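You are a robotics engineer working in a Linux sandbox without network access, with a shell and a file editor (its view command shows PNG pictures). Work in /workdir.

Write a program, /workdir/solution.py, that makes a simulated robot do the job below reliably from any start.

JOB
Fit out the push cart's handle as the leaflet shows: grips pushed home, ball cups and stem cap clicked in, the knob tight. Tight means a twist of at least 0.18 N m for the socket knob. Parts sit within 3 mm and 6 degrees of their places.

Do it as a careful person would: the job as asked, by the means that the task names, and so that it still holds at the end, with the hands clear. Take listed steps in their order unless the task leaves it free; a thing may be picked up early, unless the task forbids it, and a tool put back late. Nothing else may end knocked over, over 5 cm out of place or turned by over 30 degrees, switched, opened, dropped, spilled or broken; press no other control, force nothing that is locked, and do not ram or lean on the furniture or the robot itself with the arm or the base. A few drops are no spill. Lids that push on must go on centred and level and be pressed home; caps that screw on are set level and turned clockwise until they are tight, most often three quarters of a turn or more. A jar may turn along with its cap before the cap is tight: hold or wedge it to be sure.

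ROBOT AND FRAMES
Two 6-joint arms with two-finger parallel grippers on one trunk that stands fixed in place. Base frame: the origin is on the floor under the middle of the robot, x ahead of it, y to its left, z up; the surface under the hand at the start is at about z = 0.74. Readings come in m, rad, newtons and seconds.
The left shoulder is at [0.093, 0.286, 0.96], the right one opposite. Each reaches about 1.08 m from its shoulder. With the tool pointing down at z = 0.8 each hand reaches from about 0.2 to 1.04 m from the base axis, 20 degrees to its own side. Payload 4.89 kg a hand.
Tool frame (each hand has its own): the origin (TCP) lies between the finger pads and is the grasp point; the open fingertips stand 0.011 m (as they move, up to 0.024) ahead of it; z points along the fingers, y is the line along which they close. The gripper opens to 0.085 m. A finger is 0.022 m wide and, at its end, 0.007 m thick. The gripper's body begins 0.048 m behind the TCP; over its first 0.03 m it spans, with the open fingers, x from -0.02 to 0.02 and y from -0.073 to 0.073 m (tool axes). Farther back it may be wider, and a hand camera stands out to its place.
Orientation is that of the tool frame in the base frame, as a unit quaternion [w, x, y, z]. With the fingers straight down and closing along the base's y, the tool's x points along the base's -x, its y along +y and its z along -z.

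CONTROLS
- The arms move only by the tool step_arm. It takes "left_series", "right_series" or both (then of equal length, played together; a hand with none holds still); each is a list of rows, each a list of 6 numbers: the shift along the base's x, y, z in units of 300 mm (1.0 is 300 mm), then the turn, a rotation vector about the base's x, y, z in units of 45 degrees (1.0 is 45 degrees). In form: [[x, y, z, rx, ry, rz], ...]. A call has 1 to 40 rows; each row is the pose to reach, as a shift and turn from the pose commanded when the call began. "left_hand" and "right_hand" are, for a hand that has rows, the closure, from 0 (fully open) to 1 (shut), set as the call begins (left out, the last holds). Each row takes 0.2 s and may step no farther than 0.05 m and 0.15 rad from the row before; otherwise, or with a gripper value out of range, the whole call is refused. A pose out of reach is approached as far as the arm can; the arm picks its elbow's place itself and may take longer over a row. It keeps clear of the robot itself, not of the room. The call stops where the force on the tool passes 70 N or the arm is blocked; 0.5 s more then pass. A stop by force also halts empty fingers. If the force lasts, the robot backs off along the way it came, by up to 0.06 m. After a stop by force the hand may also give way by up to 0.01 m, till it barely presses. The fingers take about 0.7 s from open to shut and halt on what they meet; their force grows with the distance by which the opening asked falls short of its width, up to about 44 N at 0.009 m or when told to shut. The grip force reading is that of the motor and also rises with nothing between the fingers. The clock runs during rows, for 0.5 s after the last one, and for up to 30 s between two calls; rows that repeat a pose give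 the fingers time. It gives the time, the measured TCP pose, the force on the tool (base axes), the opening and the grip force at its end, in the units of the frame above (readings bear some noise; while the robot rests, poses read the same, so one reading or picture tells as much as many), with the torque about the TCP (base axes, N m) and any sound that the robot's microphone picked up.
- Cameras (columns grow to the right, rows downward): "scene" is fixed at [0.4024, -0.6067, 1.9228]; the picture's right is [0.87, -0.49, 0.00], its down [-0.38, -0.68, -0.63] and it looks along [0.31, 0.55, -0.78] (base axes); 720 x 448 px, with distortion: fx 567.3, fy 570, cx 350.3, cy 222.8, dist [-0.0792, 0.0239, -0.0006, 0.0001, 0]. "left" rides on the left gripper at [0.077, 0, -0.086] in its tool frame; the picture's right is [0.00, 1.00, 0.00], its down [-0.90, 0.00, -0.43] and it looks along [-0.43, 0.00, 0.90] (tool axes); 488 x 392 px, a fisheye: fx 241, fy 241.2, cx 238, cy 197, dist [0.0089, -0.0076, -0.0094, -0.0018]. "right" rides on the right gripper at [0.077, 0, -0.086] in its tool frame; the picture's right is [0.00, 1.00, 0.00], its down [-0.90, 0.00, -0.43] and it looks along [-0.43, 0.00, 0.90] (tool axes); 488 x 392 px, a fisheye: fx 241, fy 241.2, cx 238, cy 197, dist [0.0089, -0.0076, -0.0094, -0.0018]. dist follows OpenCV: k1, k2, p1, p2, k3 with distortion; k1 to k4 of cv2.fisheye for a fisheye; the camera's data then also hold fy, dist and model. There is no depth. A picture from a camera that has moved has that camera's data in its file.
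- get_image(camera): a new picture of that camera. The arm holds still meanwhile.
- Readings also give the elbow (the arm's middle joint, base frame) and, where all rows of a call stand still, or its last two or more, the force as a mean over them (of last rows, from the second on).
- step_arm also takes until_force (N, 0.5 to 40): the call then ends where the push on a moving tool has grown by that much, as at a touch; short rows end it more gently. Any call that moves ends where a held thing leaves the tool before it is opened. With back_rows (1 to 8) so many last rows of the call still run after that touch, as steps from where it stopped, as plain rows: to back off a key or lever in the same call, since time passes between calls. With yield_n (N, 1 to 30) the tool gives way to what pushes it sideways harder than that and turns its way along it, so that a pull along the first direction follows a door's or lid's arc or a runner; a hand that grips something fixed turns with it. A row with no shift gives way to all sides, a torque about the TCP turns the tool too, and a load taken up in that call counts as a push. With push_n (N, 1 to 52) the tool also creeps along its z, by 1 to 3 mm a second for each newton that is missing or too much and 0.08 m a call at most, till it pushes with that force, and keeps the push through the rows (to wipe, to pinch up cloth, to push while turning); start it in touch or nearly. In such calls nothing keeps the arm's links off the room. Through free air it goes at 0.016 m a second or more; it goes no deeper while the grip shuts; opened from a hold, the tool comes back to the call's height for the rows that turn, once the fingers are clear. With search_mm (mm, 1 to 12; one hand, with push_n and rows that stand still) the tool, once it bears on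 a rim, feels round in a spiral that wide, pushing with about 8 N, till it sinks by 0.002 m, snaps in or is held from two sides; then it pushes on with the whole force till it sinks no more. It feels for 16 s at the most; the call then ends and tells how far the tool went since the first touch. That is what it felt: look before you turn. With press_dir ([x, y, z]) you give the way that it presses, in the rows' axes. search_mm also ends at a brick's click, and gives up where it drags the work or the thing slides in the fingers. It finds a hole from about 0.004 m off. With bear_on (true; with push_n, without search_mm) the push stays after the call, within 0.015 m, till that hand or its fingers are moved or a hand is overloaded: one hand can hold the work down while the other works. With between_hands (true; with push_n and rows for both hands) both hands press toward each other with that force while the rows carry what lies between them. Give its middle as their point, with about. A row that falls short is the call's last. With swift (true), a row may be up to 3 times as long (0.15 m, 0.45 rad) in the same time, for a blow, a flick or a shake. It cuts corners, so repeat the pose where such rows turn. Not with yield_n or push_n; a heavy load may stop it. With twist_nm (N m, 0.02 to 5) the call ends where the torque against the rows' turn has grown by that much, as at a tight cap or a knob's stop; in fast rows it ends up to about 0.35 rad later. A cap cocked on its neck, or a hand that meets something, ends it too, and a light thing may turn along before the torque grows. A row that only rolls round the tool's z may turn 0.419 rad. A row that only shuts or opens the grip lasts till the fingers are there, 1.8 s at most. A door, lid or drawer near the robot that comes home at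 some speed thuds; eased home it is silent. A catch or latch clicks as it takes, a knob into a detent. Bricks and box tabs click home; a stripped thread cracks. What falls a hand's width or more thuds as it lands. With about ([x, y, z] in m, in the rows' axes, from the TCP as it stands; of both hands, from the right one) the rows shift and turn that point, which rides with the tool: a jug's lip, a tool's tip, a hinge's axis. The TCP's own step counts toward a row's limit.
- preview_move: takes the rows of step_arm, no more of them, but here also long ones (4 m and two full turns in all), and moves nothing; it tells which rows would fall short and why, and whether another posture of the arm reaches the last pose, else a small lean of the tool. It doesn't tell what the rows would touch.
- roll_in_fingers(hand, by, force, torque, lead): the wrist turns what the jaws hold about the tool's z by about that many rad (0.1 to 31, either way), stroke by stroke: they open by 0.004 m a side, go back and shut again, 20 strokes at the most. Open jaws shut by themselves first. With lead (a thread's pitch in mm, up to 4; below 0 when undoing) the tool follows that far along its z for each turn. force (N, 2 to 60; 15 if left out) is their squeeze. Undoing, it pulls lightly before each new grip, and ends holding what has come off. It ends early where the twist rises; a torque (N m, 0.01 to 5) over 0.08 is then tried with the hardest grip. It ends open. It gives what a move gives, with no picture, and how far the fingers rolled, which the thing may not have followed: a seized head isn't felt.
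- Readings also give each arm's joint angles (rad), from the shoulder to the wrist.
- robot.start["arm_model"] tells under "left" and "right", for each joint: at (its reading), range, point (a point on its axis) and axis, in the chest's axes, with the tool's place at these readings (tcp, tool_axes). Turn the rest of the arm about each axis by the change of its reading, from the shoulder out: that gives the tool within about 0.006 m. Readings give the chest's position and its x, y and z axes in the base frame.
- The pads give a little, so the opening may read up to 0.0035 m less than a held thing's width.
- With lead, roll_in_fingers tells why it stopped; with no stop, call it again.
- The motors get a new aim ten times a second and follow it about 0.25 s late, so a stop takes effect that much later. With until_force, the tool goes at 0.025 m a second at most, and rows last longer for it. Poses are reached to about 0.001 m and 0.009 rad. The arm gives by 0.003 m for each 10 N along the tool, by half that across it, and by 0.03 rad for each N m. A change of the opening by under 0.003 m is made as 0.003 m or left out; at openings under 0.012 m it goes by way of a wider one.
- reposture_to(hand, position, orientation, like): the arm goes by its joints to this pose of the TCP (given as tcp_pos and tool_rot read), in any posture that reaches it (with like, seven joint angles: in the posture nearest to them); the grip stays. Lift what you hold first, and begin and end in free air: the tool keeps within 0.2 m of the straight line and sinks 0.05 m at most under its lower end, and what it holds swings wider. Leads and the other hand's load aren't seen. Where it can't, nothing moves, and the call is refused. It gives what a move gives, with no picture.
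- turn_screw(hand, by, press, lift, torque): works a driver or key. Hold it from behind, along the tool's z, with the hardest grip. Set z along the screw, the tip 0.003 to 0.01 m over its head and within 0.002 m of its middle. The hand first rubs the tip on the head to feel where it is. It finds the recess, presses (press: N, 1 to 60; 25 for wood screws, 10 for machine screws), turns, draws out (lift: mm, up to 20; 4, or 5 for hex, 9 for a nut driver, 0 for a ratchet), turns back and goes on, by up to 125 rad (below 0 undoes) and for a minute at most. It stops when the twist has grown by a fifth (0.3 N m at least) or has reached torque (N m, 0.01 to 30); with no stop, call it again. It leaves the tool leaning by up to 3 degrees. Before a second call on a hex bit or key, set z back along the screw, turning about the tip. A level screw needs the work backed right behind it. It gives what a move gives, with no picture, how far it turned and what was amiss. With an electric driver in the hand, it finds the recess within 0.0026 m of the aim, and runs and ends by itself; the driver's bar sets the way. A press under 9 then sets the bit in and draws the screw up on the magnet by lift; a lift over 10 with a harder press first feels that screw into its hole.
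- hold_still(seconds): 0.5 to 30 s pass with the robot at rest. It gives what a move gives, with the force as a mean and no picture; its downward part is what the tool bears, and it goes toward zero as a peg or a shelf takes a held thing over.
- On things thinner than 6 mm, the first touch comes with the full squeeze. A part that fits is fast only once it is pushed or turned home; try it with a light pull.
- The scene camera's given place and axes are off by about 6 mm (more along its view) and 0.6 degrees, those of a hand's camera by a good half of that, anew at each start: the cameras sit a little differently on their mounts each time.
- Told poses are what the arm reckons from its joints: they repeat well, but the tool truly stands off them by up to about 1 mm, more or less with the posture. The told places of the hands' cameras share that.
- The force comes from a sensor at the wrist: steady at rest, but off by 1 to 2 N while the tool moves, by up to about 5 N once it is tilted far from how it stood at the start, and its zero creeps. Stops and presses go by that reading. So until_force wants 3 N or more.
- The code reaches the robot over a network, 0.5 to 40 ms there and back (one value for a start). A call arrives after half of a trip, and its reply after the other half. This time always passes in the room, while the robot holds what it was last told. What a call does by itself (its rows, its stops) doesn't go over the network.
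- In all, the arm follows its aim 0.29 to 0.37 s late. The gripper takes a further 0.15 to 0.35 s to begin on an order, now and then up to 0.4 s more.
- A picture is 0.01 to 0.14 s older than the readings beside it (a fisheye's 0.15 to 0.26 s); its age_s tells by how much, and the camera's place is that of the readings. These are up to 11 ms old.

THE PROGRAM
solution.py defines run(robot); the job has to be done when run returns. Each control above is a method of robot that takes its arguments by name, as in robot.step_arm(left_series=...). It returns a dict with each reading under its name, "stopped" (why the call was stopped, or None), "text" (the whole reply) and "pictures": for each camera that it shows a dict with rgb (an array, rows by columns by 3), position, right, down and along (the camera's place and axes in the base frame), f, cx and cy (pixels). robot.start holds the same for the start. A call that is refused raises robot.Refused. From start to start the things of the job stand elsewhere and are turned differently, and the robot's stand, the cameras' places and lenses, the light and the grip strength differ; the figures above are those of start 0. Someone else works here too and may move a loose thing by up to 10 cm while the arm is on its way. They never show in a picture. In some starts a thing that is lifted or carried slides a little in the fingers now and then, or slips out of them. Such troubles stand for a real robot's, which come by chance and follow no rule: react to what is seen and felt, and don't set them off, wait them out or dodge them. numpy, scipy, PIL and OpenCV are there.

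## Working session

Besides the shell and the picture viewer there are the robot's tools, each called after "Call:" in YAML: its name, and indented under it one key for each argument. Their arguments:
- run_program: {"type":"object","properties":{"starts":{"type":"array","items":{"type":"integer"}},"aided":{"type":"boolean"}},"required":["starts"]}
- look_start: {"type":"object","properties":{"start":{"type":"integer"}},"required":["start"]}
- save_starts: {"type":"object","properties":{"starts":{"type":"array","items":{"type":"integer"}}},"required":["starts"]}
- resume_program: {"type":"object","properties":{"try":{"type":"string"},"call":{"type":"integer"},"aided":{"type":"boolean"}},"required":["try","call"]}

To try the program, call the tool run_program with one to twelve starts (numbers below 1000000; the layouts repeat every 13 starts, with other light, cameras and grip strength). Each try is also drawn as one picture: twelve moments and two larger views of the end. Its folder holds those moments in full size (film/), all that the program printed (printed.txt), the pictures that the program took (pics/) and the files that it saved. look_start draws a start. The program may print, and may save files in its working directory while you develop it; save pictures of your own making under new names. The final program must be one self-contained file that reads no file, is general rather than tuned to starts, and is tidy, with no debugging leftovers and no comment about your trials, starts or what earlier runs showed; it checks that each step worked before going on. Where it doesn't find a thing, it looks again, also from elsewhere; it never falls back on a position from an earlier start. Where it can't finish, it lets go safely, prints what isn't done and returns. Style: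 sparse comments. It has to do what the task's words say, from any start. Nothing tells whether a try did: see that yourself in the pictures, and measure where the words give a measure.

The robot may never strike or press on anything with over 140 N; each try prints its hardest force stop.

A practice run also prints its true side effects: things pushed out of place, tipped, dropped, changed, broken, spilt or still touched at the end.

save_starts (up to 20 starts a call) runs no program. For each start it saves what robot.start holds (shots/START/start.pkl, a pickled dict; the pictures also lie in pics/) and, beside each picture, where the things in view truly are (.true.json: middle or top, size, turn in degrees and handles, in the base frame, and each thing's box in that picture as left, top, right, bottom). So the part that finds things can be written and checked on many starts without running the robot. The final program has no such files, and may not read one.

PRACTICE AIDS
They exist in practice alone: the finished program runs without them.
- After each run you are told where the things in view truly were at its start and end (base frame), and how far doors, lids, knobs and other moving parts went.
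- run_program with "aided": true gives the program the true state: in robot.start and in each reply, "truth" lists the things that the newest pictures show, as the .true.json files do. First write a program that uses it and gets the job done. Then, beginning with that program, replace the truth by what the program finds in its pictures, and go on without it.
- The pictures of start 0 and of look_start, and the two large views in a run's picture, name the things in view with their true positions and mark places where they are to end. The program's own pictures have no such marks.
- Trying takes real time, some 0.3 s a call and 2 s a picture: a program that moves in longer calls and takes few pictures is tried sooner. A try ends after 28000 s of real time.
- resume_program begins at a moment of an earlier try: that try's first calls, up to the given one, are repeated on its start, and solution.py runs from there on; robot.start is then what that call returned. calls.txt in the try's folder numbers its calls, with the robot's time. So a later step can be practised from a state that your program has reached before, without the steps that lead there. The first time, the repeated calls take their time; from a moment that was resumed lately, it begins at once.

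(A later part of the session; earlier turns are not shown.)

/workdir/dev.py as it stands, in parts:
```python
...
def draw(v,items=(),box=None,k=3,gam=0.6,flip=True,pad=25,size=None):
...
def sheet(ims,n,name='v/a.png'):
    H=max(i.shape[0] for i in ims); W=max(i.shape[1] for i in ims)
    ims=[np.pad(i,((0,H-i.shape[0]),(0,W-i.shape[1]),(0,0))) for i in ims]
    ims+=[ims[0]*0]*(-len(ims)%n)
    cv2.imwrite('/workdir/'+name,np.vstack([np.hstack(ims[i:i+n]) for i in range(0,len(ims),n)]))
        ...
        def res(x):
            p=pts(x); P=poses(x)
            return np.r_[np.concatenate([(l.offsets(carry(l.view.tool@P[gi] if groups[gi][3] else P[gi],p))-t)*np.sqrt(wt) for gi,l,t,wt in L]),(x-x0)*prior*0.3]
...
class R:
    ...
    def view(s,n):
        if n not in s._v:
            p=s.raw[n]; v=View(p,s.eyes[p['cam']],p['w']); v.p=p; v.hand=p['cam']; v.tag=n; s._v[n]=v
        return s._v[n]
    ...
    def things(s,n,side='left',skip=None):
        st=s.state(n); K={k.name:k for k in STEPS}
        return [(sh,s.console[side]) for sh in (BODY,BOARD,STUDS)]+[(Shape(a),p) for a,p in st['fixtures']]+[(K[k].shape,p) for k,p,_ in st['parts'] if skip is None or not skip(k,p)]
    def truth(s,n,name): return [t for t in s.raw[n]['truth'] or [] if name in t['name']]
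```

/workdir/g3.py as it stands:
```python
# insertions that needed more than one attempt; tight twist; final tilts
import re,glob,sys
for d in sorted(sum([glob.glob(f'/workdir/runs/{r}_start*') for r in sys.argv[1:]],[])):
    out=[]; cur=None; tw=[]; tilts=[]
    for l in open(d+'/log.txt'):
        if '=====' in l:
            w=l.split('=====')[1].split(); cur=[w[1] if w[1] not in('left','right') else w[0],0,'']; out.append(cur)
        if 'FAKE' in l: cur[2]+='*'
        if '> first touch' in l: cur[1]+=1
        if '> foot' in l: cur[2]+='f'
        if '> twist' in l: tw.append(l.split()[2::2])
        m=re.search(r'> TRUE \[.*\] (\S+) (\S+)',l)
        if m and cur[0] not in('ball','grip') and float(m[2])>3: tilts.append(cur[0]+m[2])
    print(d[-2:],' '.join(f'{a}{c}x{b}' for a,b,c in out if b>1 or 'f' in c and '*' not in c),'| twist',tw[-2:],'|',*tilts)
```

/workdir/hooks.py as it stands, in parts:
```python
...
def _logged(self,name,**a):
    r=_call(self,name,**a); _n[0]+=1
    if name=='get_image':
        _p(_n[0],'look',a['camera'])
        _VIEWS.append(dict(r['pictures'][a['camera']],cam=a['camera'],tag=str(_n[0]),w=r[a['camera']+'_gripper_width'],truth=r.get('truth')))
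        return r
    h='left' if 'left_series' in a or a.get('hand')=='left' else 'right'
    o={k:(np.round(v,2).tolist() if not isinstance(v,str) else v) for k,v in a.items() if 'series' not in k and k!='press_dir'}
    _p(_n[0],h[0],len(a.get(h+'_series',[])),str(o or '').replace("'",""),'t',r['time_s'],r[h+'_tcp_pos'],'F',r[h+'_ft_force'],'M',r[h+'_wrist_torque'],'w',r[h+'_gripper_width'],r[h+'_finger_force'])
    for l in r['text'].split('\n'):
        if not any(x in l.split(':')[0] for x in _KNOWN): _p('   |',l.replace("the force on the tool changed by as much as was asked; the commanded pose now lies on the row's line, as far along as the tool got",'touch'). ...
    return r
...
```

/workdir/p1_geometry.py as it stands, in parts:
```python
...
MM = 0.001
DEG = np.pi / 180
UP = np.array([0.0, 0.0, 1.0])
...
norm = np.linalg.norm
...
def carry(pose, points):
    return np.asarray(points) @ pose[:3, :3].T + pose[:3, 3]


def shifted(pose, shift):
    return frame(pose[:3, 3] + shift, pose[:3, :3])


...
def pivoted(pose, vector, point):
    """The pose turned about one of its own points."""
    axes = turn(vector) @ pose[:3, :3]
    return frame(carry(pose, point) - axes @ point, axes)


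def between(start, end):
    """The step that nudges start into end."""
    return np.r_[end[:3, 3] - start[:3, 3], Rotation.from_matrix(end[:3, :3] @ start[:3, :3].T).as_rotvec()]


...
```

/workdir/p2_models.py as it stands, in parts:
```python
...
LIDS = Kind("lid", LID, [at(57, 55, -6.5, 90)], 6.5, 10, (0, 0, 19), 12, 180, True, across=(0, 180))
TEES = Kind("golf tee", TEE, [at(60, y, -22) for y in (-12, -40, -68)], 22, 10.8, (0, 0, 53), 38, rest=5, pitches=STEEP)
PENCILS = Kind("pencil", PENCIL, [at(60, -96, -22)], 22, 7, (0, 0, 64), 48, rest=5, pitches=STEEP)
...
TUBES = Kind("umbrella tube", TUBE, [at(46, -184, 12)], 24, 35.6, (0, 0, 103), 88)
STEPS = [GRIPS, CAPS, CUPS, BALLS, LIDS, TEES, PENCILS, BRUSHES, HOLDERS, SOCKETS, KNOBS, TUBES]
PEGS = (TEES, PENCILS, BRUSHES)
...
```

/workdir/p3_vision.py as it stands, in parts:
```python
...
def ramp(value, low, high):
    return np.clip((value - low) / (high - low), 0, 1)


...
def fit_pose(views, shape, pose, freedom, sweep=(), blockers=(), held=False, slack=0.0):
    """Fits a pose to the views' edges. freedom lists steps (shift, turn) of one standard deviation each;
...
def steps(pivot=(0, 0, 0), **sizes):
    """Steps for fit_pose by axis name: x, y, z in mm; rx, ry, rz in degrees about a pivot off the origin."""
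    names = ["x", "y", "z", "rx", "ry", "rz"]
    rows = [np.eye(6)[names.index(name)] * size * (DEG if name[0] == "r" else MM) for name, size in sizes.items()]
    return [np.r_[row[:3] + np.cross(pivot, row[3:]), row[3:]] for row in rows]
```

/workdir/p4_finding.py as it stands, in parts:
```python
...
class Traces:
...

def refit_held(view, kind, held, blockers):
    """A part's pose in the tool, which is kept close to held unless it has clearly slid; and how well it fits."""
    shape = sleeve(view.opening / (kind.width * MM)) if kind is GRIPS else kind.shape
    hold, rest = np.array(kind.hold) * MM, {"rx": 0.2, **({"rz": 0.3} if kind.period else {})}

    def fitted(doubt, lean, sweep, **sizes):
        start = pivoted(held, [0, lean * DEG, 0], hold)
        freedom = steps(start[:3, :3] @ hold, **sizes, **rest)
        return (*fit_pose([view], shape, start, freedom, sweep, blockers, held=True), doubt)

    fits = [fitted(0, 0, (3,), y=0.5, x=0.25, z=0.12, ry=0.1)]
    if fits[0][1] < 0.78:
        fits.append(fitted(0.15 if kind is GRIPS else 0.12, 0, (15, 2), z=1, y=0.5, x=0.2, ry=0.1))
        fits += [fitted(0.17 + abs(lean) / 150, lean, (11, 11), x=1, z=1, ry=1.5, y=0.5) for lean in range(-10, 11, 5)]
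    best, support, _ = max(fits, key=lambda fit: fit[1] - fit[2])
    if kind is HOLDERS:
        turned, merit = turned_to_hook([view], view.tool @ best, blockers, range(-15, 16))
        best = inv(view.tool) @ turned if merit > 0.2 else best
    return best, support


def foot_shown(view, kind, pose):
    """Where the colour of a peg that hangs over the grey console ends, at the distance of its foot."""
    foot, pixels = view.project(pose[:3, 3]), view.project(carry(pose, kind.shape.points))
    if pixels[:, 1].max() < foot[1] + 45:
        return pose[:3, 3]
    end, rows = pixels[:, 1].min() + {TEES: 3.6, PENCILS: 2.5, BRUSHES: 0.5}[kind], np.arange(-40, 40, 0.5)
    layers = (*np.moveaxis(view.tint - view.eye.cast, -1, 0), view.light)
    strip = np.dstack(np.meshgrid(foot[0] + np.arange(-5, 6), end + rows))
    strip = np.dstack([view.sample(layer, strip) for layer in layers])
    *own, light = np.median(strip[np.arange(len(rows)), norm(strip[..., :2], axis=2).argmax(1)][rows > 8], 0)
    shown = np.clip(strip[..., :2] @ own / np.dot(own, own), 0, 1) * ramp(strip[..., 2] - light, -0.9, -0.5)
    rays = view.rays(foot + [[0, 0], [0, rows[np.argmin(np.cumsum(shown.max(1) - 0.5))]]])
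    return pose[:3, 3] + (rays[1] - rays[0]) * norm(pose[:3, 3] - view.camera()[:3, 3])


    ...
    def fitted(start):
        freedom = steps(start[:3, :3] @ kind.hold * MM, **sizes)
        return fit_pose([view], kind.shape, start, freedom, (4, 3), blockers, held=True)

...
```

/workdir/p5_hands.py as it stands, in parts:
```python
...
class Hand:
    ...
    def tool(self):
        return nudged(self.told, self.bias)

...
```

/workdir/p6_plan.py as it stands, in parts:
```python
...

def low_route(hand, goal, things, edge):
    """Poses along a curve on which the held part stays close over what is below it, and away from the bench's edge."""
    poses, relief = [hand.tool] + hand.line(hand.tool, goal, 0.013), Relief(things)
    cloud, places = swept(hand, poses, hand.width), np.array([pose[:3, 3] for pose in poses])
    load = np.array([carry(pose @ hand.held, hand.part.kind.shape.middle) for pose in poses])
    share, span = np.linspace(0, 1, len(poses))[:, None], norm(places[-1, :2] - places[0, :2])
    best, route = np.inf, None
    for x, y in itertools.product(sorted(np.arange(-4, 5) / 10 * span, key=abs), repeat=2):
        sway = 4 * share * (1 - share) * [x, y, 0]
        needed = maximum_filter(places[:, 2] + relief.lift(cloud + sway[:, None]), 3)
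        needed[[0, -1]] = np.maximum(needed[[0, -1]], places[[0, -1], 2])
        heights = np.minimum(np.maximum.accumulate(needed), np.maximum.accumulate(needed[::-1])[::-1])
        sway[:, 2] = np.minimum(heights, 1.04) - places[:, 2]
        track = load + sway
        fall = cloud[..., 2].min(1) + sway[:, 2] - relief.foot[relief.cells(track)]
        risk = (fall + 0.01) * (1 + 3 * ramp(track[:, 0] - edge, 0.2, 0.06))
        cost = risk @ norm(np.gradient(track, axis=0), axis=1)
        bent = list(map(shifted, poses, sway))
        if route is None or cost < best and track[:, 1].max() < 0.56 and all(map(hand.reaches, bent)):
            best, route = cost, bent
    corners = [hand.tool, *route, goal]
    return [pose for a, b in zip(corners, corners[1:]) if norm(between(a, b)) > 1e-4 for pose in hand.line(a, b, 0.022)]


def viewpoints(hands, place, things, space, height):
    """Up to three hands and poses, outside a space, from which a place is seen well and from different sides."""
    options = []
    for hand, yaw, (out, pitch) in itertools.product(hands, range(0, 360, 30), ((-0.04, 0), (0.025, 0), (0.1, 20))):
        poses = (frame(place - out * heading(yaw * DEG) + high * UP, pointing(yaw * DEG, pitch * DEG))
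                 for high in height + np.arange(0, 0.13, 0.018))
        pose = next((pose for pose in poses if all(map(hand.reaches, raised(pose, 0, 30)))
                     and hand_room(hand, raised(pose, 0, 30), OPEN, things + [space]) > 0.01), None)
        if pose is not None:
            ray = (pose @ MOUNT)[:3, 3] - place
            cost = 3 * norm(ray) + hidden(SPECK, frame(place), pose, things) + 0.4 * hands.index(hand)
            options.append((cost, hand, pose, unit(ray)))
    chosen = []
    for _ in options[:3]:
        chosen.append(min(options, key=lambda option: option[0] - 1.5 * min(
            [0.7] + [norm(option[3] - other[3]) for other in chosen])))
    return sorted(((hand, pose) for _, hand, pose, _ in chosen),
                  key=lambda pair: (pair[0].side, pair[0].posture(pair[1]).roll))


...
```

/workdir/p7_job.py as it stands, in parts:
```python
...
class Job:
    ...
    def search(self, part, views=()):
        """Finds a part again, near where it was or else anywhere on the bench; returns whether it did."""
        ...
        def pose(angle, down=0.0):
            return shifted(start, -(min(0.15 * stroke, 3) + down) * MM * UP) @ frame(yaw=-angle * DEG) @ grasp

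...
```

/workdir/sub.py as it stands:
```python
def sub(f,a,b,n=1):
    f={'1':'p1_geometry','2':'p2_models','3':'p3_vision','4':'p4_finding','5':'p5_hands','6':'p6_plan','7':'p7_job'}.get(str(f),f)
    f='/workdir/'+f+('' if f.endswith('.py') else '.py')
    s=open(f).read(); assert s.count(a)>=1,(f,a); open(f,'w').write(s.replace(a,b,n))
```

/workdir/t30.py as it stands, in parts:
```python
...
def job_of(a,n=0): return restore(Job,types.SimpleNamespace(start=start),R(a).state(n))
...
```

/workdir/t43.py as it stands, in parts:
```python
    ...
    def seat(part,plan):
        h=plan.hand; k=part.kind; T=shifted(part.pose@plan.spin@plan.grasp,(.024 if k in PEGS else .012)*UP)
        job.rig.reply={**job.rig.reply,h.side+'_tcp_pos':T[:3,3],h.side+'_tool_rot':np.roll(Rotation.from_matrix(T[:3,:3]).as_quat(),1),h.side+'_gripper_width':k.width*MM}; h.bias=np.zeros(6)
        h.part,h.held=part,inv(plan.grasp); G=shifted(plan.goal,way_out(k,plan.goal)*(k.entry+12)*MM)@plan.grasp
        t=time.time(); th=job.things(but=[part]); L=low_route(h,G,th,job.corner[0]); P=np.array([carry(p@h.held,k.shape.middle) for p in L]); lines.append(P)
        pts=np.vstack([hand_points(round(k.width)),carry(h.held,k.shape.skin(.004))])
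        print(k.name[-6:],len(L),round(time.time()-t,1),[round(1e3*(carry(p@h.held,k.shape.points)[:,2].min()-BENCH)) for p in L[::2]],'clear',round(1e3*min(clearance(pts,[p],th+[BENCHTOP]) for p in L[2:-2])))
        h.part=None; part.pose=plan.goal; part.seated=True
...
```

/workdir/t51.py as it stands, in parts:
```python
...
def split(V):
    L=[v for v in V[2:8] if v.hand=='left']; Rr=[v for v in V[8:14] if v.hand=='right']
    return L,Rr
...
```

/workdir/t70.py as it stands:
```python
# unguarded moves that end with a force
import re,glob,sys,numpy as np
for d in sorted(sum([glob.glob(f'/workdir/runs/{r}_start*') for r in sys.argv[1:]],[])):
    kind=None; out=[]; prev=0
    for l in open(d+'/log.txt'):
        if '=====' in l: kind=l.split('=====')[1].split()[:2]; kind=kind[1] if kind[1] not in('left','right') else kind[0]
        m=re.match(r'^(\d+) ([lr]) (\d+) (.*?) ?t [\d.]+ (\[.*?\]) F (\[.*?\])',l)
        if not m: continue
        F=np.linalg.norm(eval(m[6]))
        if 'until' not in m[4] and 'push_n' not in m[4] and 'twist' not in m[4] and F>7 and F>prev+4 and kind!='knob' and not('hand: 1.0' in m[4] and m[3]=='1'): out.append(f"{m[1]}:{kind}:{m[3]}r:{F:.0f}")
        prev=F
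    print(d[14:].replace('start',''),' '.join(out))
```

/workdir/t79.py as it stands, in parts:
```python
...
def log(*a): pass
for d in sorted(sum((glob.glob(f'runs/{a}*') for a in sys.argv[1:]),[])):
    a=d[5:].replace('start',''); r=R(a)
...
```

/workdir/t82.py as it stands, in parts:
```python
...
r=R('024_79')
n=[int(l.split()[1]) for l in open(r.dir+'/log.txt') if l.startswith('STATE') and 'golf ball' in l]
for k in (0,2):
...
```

View /workdir/v/a.png

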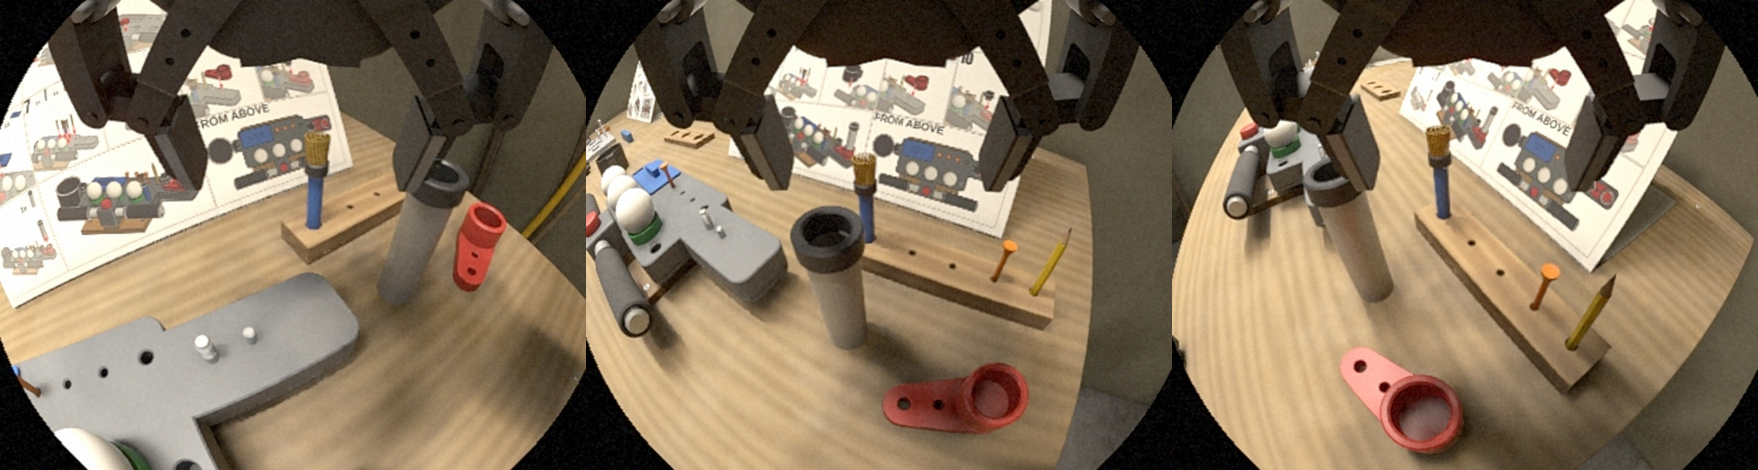

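```bash
cd /workdir && cp p6_plan.py /tmp/p6_old.py && python3 - <<'E'
from sub import sub
sub(6,'''        risk = (fall + 0.01) * (1 + 3 * ramp(track[:, 0] - edge, 0.2, 0.06))
''','''        remote = ramp(track[:, 0] - edge, 0.2, 0.06) + 2 * ramp(norm((track - hand.base)[:, :2], axis=1), 0.88, 0.95)
        risk = (fall + 0.01) * (1 + 3 * remote)
''')
sub(6,'''"""Poses along a curve on which the held part stays close over what is below it, and away from the bench's edge."""''','''"""Poses along a curve that keeps the held part low, in easy reach and away from the bench's edge."""''')
E
cat > t83.py <<'E'
__name__='x'
exec(open('t30.py').read())
def log(*a): pass
s=open('/tmp/p6_old.py').read(); exec(s[s.index('def low_route'):s.index('def viewpoints')].replace('def low_route','def old_route'))
for d in sorted(sum((glob.glob(f'runs/{a}*') for a in sys.argv[1:]),[])):
    a=d[5:].replace('start','')
    try: r=R(a)
    except Exception: continue
    out=[]
    for k,nt in enumerate(r.notes):
        if nt['what']!='grasped' or nt['kind'] not in('golf tee','pencil','brush','golf ball'): continue
        nx=next((m for m in r.notes[k+1:] if m['what'] in('aim','grasped')),None)
        if not nx or nx['what']!='aim': continue
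        job=job_of(a,nt['n']); hand=job.hands[nt['side']=='right']
        part=min((p for p in job.parts if p.kind.name==nt['kind']),key=lambda p:norm(p.pose[:3,3]-nt['pose'][:3,3]))
        T=shifted(nt['tool'],(0.024 if part.kind in PEGS else 0.012)*UP)
        job.rig.reply={**job.rig.reply,hand.side+'_tcp_pos':T[:3,3],hand.side+'_tool_rot':np.roll(Rotation.from_matrix(T[:3,:3]).as_quat(),1),hand.side+'_gripper_width':nt['w']}
        hand.bias=np.zeros(6); hand.part,hand.held=part,nt['held']; res=[]
        for f in (old_route,low_route):
            L=np.array([carry(p@hand.held,part.kind.shape.middle) for p in f(hand,nx['tool'],job.things(hand,[part]),job.corner[0])])
            res.append((round((L[:,0].max()-L[0,0])*1e3),round((L[:,2].max()-L[0,2])*1e3),len(L)))
        out.append(f"{nt['kind'][-4:]}{res[0]}"+(f'>{res[1]}' if res[1]!=res[0] else ''))
    print(a,' '.join(out).replace(', ',','),flush=True)
E
time timeout 550 python3 t83.py 024
```

```text
024_71 ball(0,39,36) ball(0,68,37) ball(0,60,25)  tee(0,50,32)  tee(0,50,27)>(0,34,27)  tee(0,31,24) ncil(0,50,27) rush(0,73,22)>(0,73,20)
024_72 ball(0,37,42) ball(0,56,42) ball(0,65,22)  tee(0,49,21)  tee(0,49,20)  tee(0,21,21)>(0,38,21) ncil(0,28,21)>(0,49,25) rush(0,67,16)>(0,67,17)
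024_73 ball(0,43,41) ball(0,70,41) ball(0,59,22)  tee(50,33,26)>(0,50,26)  tee(0,50,25)>(0,33,23)  tee(0,39,23) ncil(25,34,24)>(0,50,27) rush(0,54,20)>(0,68,19)
024_75 ball(0,37,32) ball(0,44,34)>(0,70,35) ball(0,60,23)  tee(51,33,30)>(0,66,26)  tee(0,23,27)>(0,35,30) ncil(0,85,27) ncil(137,62,24) rush(0,73,22)>(0,73,23)
024_76 ball(0,54,42) ball(0,79,42) ball(0,65,24)>(0,65,23)  tee(0,50,24)  tee(0,34,23)>(0,50,23)  tee(0,29,24)>(0,50,24) ncil(0,29,25)>(0,29,28) rush(0,68,20)>(0,68,21)
024_77 ball(1,39,36)>(0,40,37) ball(0,48,42) ball(0,63,26)  tee(0,34,16)>(0,50,20)  tee(0,53,23)  tee(0,30,18) ncil(0,33,18)>(0,50,19) rush(0,53,20)>(0,53,19)
024_78 ball(0,40,33) ball(0,50,38)>(0,76,35) ball(0,64,21)>(0,64,20)  tee(0,34,22)  tee(0,50,22)  tee(0,32,21) ncil(0,29,24)>(0,50,25) rush(0,60,18)>(0,60,19)
024_79 ball(0,34,44) ball(0,46,47)>(0,54,45) ball(0,63,25)  tee(0,50,30)  tee(0,50,27)>(0,50,28)  tee(0,29,31)>(0,40,29) ncil(0,50,26)>(0,50,29) rush(0,70,27)
024_80 ball(20,33,45)>(0,41,45) ball(28,73,43)>(0,75,44) ball(0,64,27) ball(0,11,13) ball(0,11,13)  tee(0,50,25)  tee(0,50,24)>(0,33,22)  tee(0,36,22)>(0,18,21) ncil(0,50,24)>(0,32,28) rush(0,55,18)>(0,55,17)
024_81 ball(0,35,34)>(0,36,35) ball(0,74,36)>(0,74,40) ball(0,57,27)  tee(0,33,20)>(0,34,20)  tee(0,51,23)>(0,51,20)  tee(0,39,21) ncil(0,51,22) rush(0,70,18)
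024_82 ball(0,35,36) ball(0,49,35)>(0,75,33) ball(0,58,18)>(0,58,19)  tee(0,40,27)  tee(0,50,24)  tee(0,0,15)  tee(167,65,21) ncil(0,50,28) rush(0,67,18)>(0,67,21)
real	3m56.831s
user	3m53.751s
sys	0m2.432s
```

```bash
cd /workdir && python3 g3.py 024 2>&1 | cut -c1-200; python3 t70.py 024 2>&1 | tail -12 | cut -c1-200; grep -A12 "===== drink holder" runs/024_*/log.txt | grep -c . ; for d in runs/024_*; do grep -A25 "===== drink holder" $d/log.txt | grep -E "first touch|searched|TRUE \[" | cut -c6-70 | tr '\n' ';'; echo; done; grep -A32 "===== umbrella tube" runs/024_start72/log.txt | head -34 | cut -c1-170
```

```text
71 teefx2 | twist [['26', '0.3'], ['26', '0.3']] |
72 pencil*fx2 | twist [['26', '0.25'], ['26', '0.38']] | tee4
73  | twist [['26', '0.3'], ['26', '0.31']] | tee5 tee4
74  | twist [] |
75 teeffx3 | twist [['26', '0.27'], ['26', '0.35']] |
76 lidx3 | twist [['26', '0.26'], ['26', '0.35']] | tee5 tee5
77  | twist [['26', '0.26'], ['26', '0.38']] | tee5 tee6
78  | twist [['26', '0.33'], ['26', '0.32']] | tee4
79  | twist [['26', '0.28'], ['26', '0.36']] | tee5 holder4
80 lidx6 lidx6 lid*x6 lidx6 lidx6 | twist [['26', '0.26'], ['26', '0.37']] | tee4 tee4
81  | twist [['26', '0.34'], ['26', '0.37']] | tee4 tee5
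82  | twist [['26', '0.29'], ['26', '0.31']] | tee4
024_71 
024_72 
024_73 
024_74 
024_75 
024_76 
024_77 
024_78 
024_79 
024_80 
024_81 
024_82 
209
first touch True 2.45 [-0.58 -0.22 -2.47  2.71 -1.62  2.03];TRUE [0.855, 0.251, 0.77] -90.0 3;
first touch True 2.27 [-0.55 -0.22 -2.24 -0.26 -0.95 -3.07];TRUE [0.855, 0.251, 0.77] -90.0 3;
first touch True 3.1 [-0.31  0.17 -3.12 -0.17  0.96  3.2 ];TRUE [0.855, 0.251, 0.77] -90.0 3;

first touch True 2.43 [-0.54  0.08 -2.42  0.58 -0.52  1.42];TRUE [0.856, 0.251, 0.77] -90.0 3;
first touch True 2.97 [ 0.26 -0.22 -3.07  1.35  2.64 -6.04];TRUE [0.855, 0.251, 0.77] -90.0 3;
first touch True 3.8 [-0.19  0.38 -3.73 -3.53  0.45  2.97];TRUE [0.855, 0.251, 0.77] -90.0 3;
first touch True 2.92 [-0.25 -0.24 -2.91  0.01 -0.42  1.6 ];TRUE [0.855, 0.251, 0.77] -90.0 3;
first touch True 21.85 [ -0.33   0.45 -21.81   0.08  -1.6    1.06;the left tool went since the first touch: [0.0011, 0.0003, -0.001;searched 2.38 [ -1.03   0.15  -1.81  16.9  -33.48   5.53];
first touch True 3.23 [ 0.16  0.16 -3.31  0.65  2.38  0.17];TRUE [0.855, 0.251, 0.77] -90.0 3;
first touch True 2.25 [-0.06  0.09 -2.17 -0.03 -2.92 -1.88];TRUE [0.855, 0.251, 0.77] -90.0 3;
first touch True 4.14 [-0.01 -0.01 -4.24  0.98  3.   -1.98];TRUE [0.855, 0.251, 0.77] -90.0 3;
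   > ===== umbrella tube right 15.0 0.52 [-15, -15]
471 r 20 {right_hand: 0.39} t 967.0 [0.7705, -0.2561, 0.887] F [0.9, 0.8, -0.3] M [-0.1, 0.12, -0.02] w 0.0525 0.2
472 look right
   > sighted umbrella tube [-1.55  0.08 -0.04  0.    0.    0.  ] 0.9
473 r 1  t 968.0 [0.7695, -0.2554, 0.8806] F [0.9, 0.6, 0.2] M [-0.07, 0.13, -0.02] w 0.0525 0.0
474 r 4 {until_force: 6} t 970.0 [0.7697, -0.2553, 0.8541] F [0.7, 0.5, -0.4] M [-0.06, 0.08, 0.02] w 0.0522 0.1
475 r 1 {right_hand: 1.0} t 971.2 [0.7698, -0.2554, 0.8542] F [0.5, 0.2, -0.3] M [-0.01, 0.07, 0.03] w 0.0347 40.5
   > grasp miss [-0.08 -0.38 -0.52 -1.24 -1.4   7.39] 0.0347
476 r 2  t 972.3 [0.7696, -0.2555, 0.8664] F [0.8, 0.1, -0.9] M [-0.01, 0.06, 0.0] w 0.0347 26.4
477 r 22  t 977.5 [0.852, -0.0949, 0.95] F [-0.1, -0.1, -0.8] M [-0.07, 0.08, -0.01] w 0.0347 40.5
478 look right
   > held [ 0.08  0.09  0.   -2.42  0.1   0.  ] 0.4
   > TRUE slide [16. -3.  6.] tilt 20 pitch 15
   > console [-0.48  0.2   0.02  0.    0.    0.  ] 0.76
479 r 3 {until_force: 5} t 979.3 [0.8519, -0.094, 0.9397] F [0.4, 0.1, -1.0] M [-0.04, 0.15, 0.0] w 0.0347 40.9
480 r 1  t 980.1 [0.852, -0.094, 0.9408] F [1.1, 0.4, -1.1] M [-0.04, 0.15, -0.03] w 0.0347 40.5
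481 r 8 {until_force: 4} t 982.4 [0.8508, -0.0948, 0.9091] F [-0.9, 0.5, 0.7] M [-0.14, 0.11, -0.01] w 0.0347 40.2
   > first touch False -4.9 [ 0.87  0.58  4.9  -2.42 -0.76 -1.31]
482 r 1 {right_hand: 0.51} t 983.7 [0.8517, -0.095, 0.9082] F [0.6, 0.5, 0.1] M [-0.09, 0.1, -0.02] w 0.042 0.0
483 r 6  t 985.6 [0.8514, -0.0946, 0.9536] F [0.4, 0.4, -0.4] M [-0.05, 0.04, -0.01] w 0.042 0.0
484 look right
   > seated [-0.38  0.28 -0.02  6.69 -2.54 -0.  ] 0.0 0.28
485 r 20 {right_hand: 0.0} t 990.8 [0.8542, -0.0688, 0.9385] F [0.4, 0.4, 0.2] M [-0.04, 0.07, 0.01] w 0.0851 0.2
486 look right
487 r 14 {right_hand: 0.0} t 994.3 [0.8292, -0.0934, 0.9386] F [0.8, 0.6, -0.4] M [-0.06, 0.14, 0.0] w 0.0851 0.1
488 look right
489 r 18 {right_hand: 0.0} t 998.6 [0.8343, -0.0594, 0.9384] F [0.6, 0.0, -0.4] M [0.0, 0.1, 0.01] w 0.0851 0.0
490 look right
   >   rough [0.8436, -0.0174, 0.8186] 31 0.37
   >   rough [0.8398, -0.012, 0.8372] 119 0.36
   >   rough [0.8447, -0.0578, 0.7869] 87 0.35
   >   rough [0.8585, -0.0309, 0.8055] 149 0.35
   >   rough [0.8553, -0.0433, 0.792] 58 0.35
--
```

View /workdir/runs/024_start72/d478_aim.jpg

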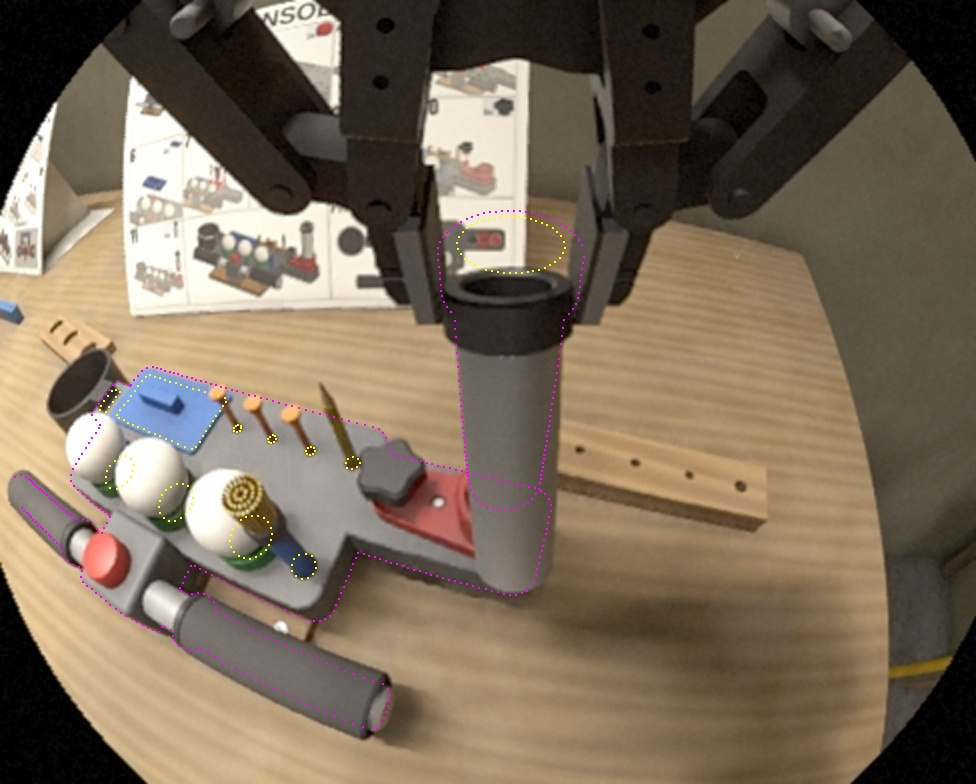

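```bash
cd /workdir && python3 - <<'E'
import glob,re,collections
sup=collections.defaultdict(list); notouch=collections.Counter(); big=[]
for d in sorted(glob.glob('runs/01[7-9]_*')+glob.glob('runs/02*')):
    cur=None; fake=False; last=None
    try: L=open(d+'/log.txt').read().split('\n')
    except Exception: continue
    for l in L:
        if '=====' in l:
            w=l.split('=====')[1].split(); cur=' '.join(x for x in w if x.isalpha() and x not in('left','right')); fake=False
        if 'FAKE' in l: fake=True
        if '> held' in l:
            last=float(l.split()[-1]); sup[cur].append((last,d[5:].replace('start',''),fake))
        if 'first touch False' in l: notouch[cur]+=1; big.append((d[5:],cur,'NOTOUCH',l[22:30],last,fake))
        m=re.search(r'TRUE slide \[(.*)\] tilt (\S+)',l)
        if m and 'aside' not in cur:
            v=[float(x) for x in m[1].split()]
            if max(map(abs,v))>4 or (float(m[2])>6 and cur not in('golf ball','foam grip')): big.append((d[5:],cur,v,m[2],last,fake))
for k,v in sup.items():
    if 'aside' not in k: v.sort(); print(k,len(v),[(a,b+'*'*c) for a,b,c in v[:5]],v[len(v)//10][0])
print(notouch)
for b in big:
    if b[0]>='021': print(*b)
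E
```

```text
Traceback (most recent call last):
  File "<stdin>", line 16, in <module>
ValueError: could not convert string to float: '-1.0,'
```

```bash
cd /workdir && cat > t84.py <<'E'
import glob,re,collections
sup=collections.defaultdict(list); notouch=collections.Counter(); big=[]
for d in sorted(glob.glob('runs/01[7-9]_*')+glob.glob('runs/02*')):
    cur=None; fake=False; last=None; n=0
    try: L=open(d+'/log.txt').read().split('\n')
    except Exception: continue
    for l in L:
        if ' look ' in l: n=l.split()[0]
        if '=====' in l:
            w=l.split('=====')[1].split(); cur=' '.join(x for x in w if x.isalpha() and x not in('left','right')); fake=False
        if 'FAKE' in l: fake=True
        if '> held' in l:
            last=float(l.split()[-1]); sup[cur].append((last,d[5:].replace('start','')+':'+n,fake))
        if 'first touch False' in l: notouch[cur]+=1; big.append((d[5:],n,cur,'NOTOUCH',l[22:30],last,fake))
        m=re.search(r'TRUE slide \[(.*)\] tilt (\S+)',l)
        if m and 'aside' not in cur and not fake:
            v=[float(x) for x in m[1].replace(',',' ').split()]
            if max(map(abs,v))>4 or (float(m[2])>7 and cur not in('golf ball','foam grip')): big.append((d[5:],n,cur,v,m[2],last,fake))
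for k,v in sup.items():
    if 'aside' not in k: v=sorted(x for x in v if x[0]>0); print(k,len(v),[(a,b+'*'*c) for a,b,c in v[:4]],v[len(v)//10][0])
print(notouch)
for b in big: print(*b)
E
python3 t84.py
```

```text
foam grip 132 [(0.32, '021_46:63'), (0.58, '022_56:64'), (0.6, '022_49:89'), (0.65, '018_25:124')] 0.71
stem cap 65 [(0.72, '021_42:103'), (0.72, '023_68:85'), (0.73, '021_36:109'), (0.73, '021_37:82')] 0.75
ball cup 196 [(0.68, '024_73:99'), (0.71, '024_73:117'), (0.72, '024_80:127'), (0.73, '021_36:127')] 0.8
golf ball 195 [(0.61, '021_42:185'), (0.64, '022_56:165*'), (0.67, '021_36:194'), (0.67, '024_80:395')] 0.74
lid 119 [(0.48, '022_54:198*'), (0.59, '022_47:207'), (0.6, '023_64:209*'), (0.63, '023_67:206*')] 0.68
golf tee 284 [(0.36, '021_35:238'), (0.38, '021_35:230'), (0.43, '019_4:458'), (0.47, '018_25:877')] 0.77
pencil 71 [(0.67, '023_63:280*'), (0.71, '019_5:360'), (0.71, '023_66:275'), (0.71, '023_67:274*')] 0.75
brush 73 [(0.52, '018_25:1029'), (0.59, '019_4:873'), (0.61, '023_63:297*'), (0.61, '023_67:295*')] 0.65
drink holder 85 [(0.65, '023_59:347*'), (0.69, '024_73:309'), (0.74, '022_50:411*'), (0.74, '024_79:293')] 0.77
umbrella socket 65 [(0.72, '021_37:310'), (0.77, '018_25:1090'), (0.77, '021_43:327'), (0.78, '018_25:1112')] 0.8
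knob 69 [(0.53, '018_25:1209'), (0.53, '018_25:1253'), (0.53, '021_38:316'), (0.61, '021_38:395')] 0.69
umbrella tube 63 [(0.4, '024_72:478'), (0.66, '022_55:472*'), (0.75, '021_36:475'), (0.75, '021_37:454')] 0.82
drag brush 1 [(0.78, '020_0:143')] 0.78
Counter({'foam grip': 7, 'golf ball': 3, 'golf tee': 1, 'umbrella tube': 1})
017_start22 388 drink holder [-1.0, 2.0, -2.0] 8 0.87 False
018_start25 69 foam grip NOTOUCH  87.86 [ 0.82 False
018_start25 788 golf tee [5.0, -1.0, -1.0] 8 0.79 False
018_start25 793 golf tee [5.0, 0.0, -2.0] 8 0.78 False
018_start25 800 golf tee [5.0, 0.0, -1.0] 8 0.79 False
018_start25 807 golf tee [5.0, 1.0, -1.0] 8 0.79 False
018_start25 814 golf tee [4.0, 1.0, -1.0] 8 0.8 False
018_start25 820 golf tee [4.0, 1.0, -0.0] 9 0.81 False
018_start27 204 golf ball [1.0, 1.0, -6.0] 0 0.74 False
018_start33 489 brush [7.0, 1.0, 7.0] 2 0.76 False
019_start3 47 foam grip NOTOUCH  87.14 [ 0.87 False
019_start4 458 golf tee [-1.0, -1.0, -5.0] 11 0.43 False
019_start4 464 golf tee [0.0, 0.0, -6.0] 12 0.52 False
019_start4 472 golf tee [-0.0, 1.0, -6.0] 12 0.62 False
019_start4 478 golf tee [0.0, 1.0, -6.0] 13 0.63 False
019_start4 486 golf tee [1.0, 0.0, -7.0] 14 0.83 False
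019_start4 493 golf tee [1.0, 0.0, -7.0] 15 0.77 False
019_start5 249 golf ball [2.0, -1.0, -5.0] 128 0.85 False
021_start35 32 foam grip NOTOUCH  87.33 [ 0.79 False
021_start35 189 golf ball [1.0, -0.0, -5.0] 0 0.83 False
021_start35 230 golf tee [9.0, -2.0, 8.0] 6 0.38 False
021_start35 238 golf tee [2.0, -1.0, -15.0] 11 0.36 False
021_start35 238 golf tee NOTOUCH  -5.04 [ 0.36 False
021_start36 225 lid [1.0, 1.0, 5.0] 0 0.71 False
021_start37 32 foam grip NOTOUCH  86.9 [  0.86 False
021_start43 161 golf ball [0.0, 1.0, -5.0] 0 0.82 False
021_start43 190 lid [2.0, 1.0, 5.0] 1 0.68 False
021_start45 129 golf ball [0.0, 1.0, -6.0] 1 0.87 False
022_start54 336 drink holder [1.0, -0.0, -3.0] 8 0.88 False
022_start58 199 lid [-1.0, -1.0, 7.0] 1 0.81 False
022_start58 322 golf tee [3.0, 0.0, -5.0] 1 0.84 False
023_start61 312 drink holder [1.0, -1.0, 13.0] 0 0.92 False
024_start71 51 foam grip NOTOUCH  87.82 [ 0.94 False
024_start72 478 umbrella tube [16.0, -3.0, 6.0] 20 0.4 False
024_start72 478 umbrella tube NOTOUCH  -4.9 [  0.4 False
024_start78 32 foam grip NOTOUCH  87.37 [ 0.78 False
024_start79 65 foam grip NOTOUCH  87.3 [- 0.88 False
024_start80 270 golf ball NOTOUCH  -5.81 [ 0.75 False
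024_start80 305 golf ball NOTOUCH  -5.85 [ 0.73 False
024_start80 395 golf ball NOTOUCH  -6.28 [ 0.67 False
```

```bash
cd /workdir && cp p4_finding.py /tmp/p4_old.py && python3 - <<'E'
from sub import sub
sub(4,'''        fits += [fitted(0.17 + abs(lean) / 150, lean, (11, 11), x=1, z=1, ry=1.5, y=0.5) for lean in range(-10, 11, 5)]
''','''        widest = 10 if fits[0][1] > 0.55 else 30
        fits += [fitted(0.17 + min(abs(lean), 15) / 150, lean, (11, 11), x=1, z=1, ry=1.5, y=0.5)
                 for lean in range(-widest, widest + 1, 5)]
''')
E
cat > t85.py <<'E'
__name__='x'
exec(open('t30.py').read())
def log(*a): pass
s=open('/tmp/p4_old.py').read(); exec(s[s.index('def refit_held'):s.index('def foot_shown')].replace('def refit_held','def old_held'))
K={k.name:k for k in STEPS}; ims=[]
for d in sorted(sum((glob.glob(f'runs/{a}*') for a in sys.argv[1:]),[])):
    a=d[5:].replace('start','')
    try: r=R(a)
    except Exception: continue
    L=open(d+'/log.txt').read().split('\n'); low=set()
    for l in L:
        if ' look ' in l: n=int(l.split()[0])
        if '> held' in l and (float(l.split()[-1])<.62 or max(abs(float(x)) for x in l.split('[')[1].split(']')[0].replace(',',' ').split()[:3])>6): low.add(n)
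    for nt in r.notes:
        if nt['what']!='aim' or K[nt['kind']] in PEGS or nt['n'] not in low: continue
        k=K[nt['kind']]; v=r.view(nt['n']); th=r.things(nt['n'],nt['side'],lambda kk,p:kk==k.name and norm(p[:3,3]-nt['pose'][:3,3])<.02)
        o=[f(v,k,nt['held'],th) for f in (old_held,refit_held)]
        m=carry(v.tool@o[1][0],k.shape.middle); t=r.truth(nt['n'],k.name.split()[-1]); t=min(t,key=lambda t:norm(t['centre']-m)) if t else None
        if norm(o[0][0]-o[1][0])>1e-6 or o[1][1]<.55:
            print(a,nt['n'],k.name,[(between(nt['held'],h)[[0,2,4]]*[1e3,1e3,57.3]).round().tolist()+[round(s,2)] for h,s in o],t and ((t['centre']-m)*1e3).round(),flush=True)
            ims.append(draw(v,[(k.shape,v.tool@o[1][0])],k=2,size=(200,200)))
sheet(ims,4)
E
time timeout 560 python3 t85.py 021 022 023 024
```

```text
021_46 63 foam grip [[-0.0, -0.0, -0.0, np.float64(0.32)], [-0.0, -0.0, -0.0, np.float64(0.32)]] [ 79.  75. -36.]
022_54 198 lid [[-0.0, 0.0, -0.0, np.float64(0.48)], [-0.0, 0.0, -0.0, np.float64(0.48)]] [-0. -4. -3.]
024_72 478 umbrella tube [[0.0, 0.0, 0.0, np.float64(0.4)], [0.0, 0.0, 0.0, np.float64(0.4)]] [-13.  -6. -10.]
real	0m46.363s
user	0m43.393s
sys	0m1.812s
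```

View /workdir/v/a.png

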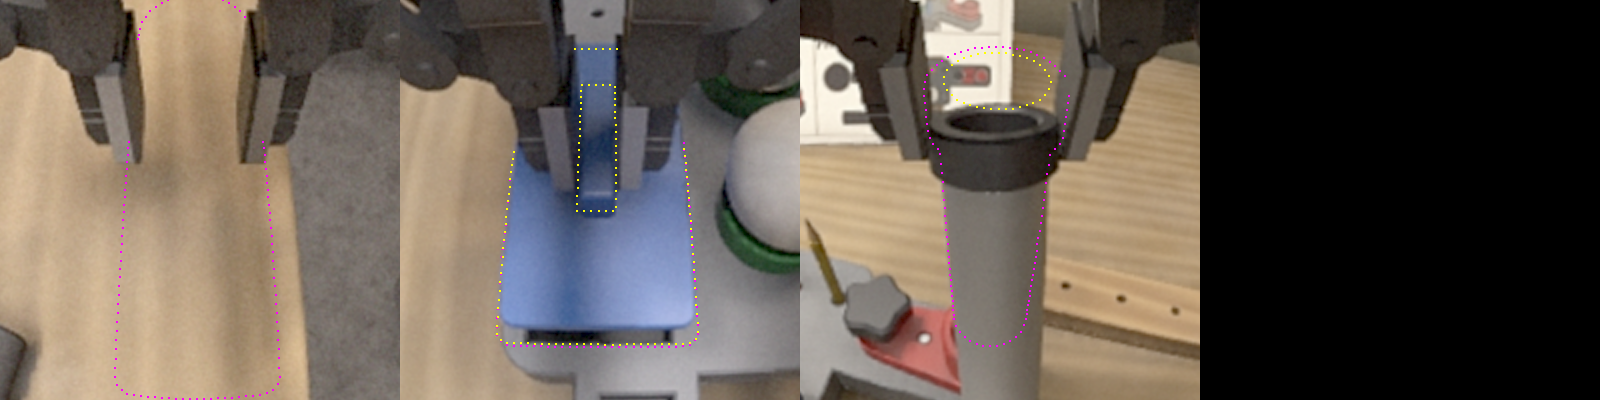

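```bash
cd /workdir && cat > t86.py <<'E'
__name__='x'
exec(open('t30.py').read())
def log(*a): pass
K={k.name:k for k in STEPS}; ims=[]
for a,n in (('024_72',478),('022_54',198)):
    r=R(a); nt=[x for x in r.notes if x['what']=='aim' and x['n']==n][0]; kind=K[nt['kind']]; view=r.view(n); held=nt['held']; shape=kind.shape
    th=r.things(n,nt['side'],lambda kk,p:kk==kind.name and norm(p[:3,3]-nt['pose'][:3,3])<.02)
    hold=np.array(kind.hold)*MM; res=[]
    t=r.truth(n,kind.name.split()[-1])[0]; print(t, (np.array(t['centre'])-carry(view.tool@held,shape.middle))@view.tool[:3,:3]*1e3)
    for lean in range(-30,31,5) if kind is TUBES else (-5,0,5):
      for rx in (.2,1.5):
        start=pivoted(held,[0,lean*DEG,0],hold)
        p,s=fit_pose([view],shape,start,steps(start[:3,:3]@hold,x=1,z=1,ry=1.5,y=.5,rx=rx),(11,11),th,held=True)
        res.append((s,lean,rx,p))
    res.sort(key=lambda e:-e[0])
    for s,lean,rx,p in res[:4]:
        print(round(s,2),lean,rx,((carry(p,hold)-carry(held,hold))*1e3).round(1),(between(held,p)[3:]/DEG).round(1)); ims.append(draw(view,[(shape,view.tool@p)],k=2,size=(160,220)))
sheet(ims,4)
E
python3 t86.py
```

```text
{'name': 'umbrella tube', 'centre': [0.841, -0.1, 0.881], 'size': [0.036, 0.036, 0.11], 'yaw': -89.0, 'tilt': 20, 'foot_top_z': [0.821, 0.941]} [16.3725 -2.6561  6.4054]
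0.58 20 1.5 [ 2.6  0.1 14. ] [ 1.6 20.   0.3]
0.56 15 1.5 [ 4.9 -0.2 12.1] [ 0.7 16.9  0.1]
0.56 30 1.5 [-9.6 -0.1  6. ] [ 1.  30.7  0.3]
0.55 30 0.2 [-9.4 -0.5  6.1] [ 0.2 30.7  0.1]
{'name': 'console lid', 'centre': [0.866, 0.141, 0.812], 'size': [0.098, 0.05, 0.024], 'yaw': 90.0, 'tilt': 0, 'foot_top_z': [0.8, 0.824]} [-4.1727 -0.4449  2.8322]
0.67 0 1.5 [-5.4  0.2  2.3] [-0.4 -0.3 -0. ]
0.65 0 0.2 [-5.4  0.2  2.3] [-0.  -0.3  0. ]
0.65 5 0.2 [-5.9  0.3  3.8] [-0.1  3.3 -0. ]
0.64 5 1.5 [-6.   0.1  4. ] [-1.   3.5 -0. ]
```

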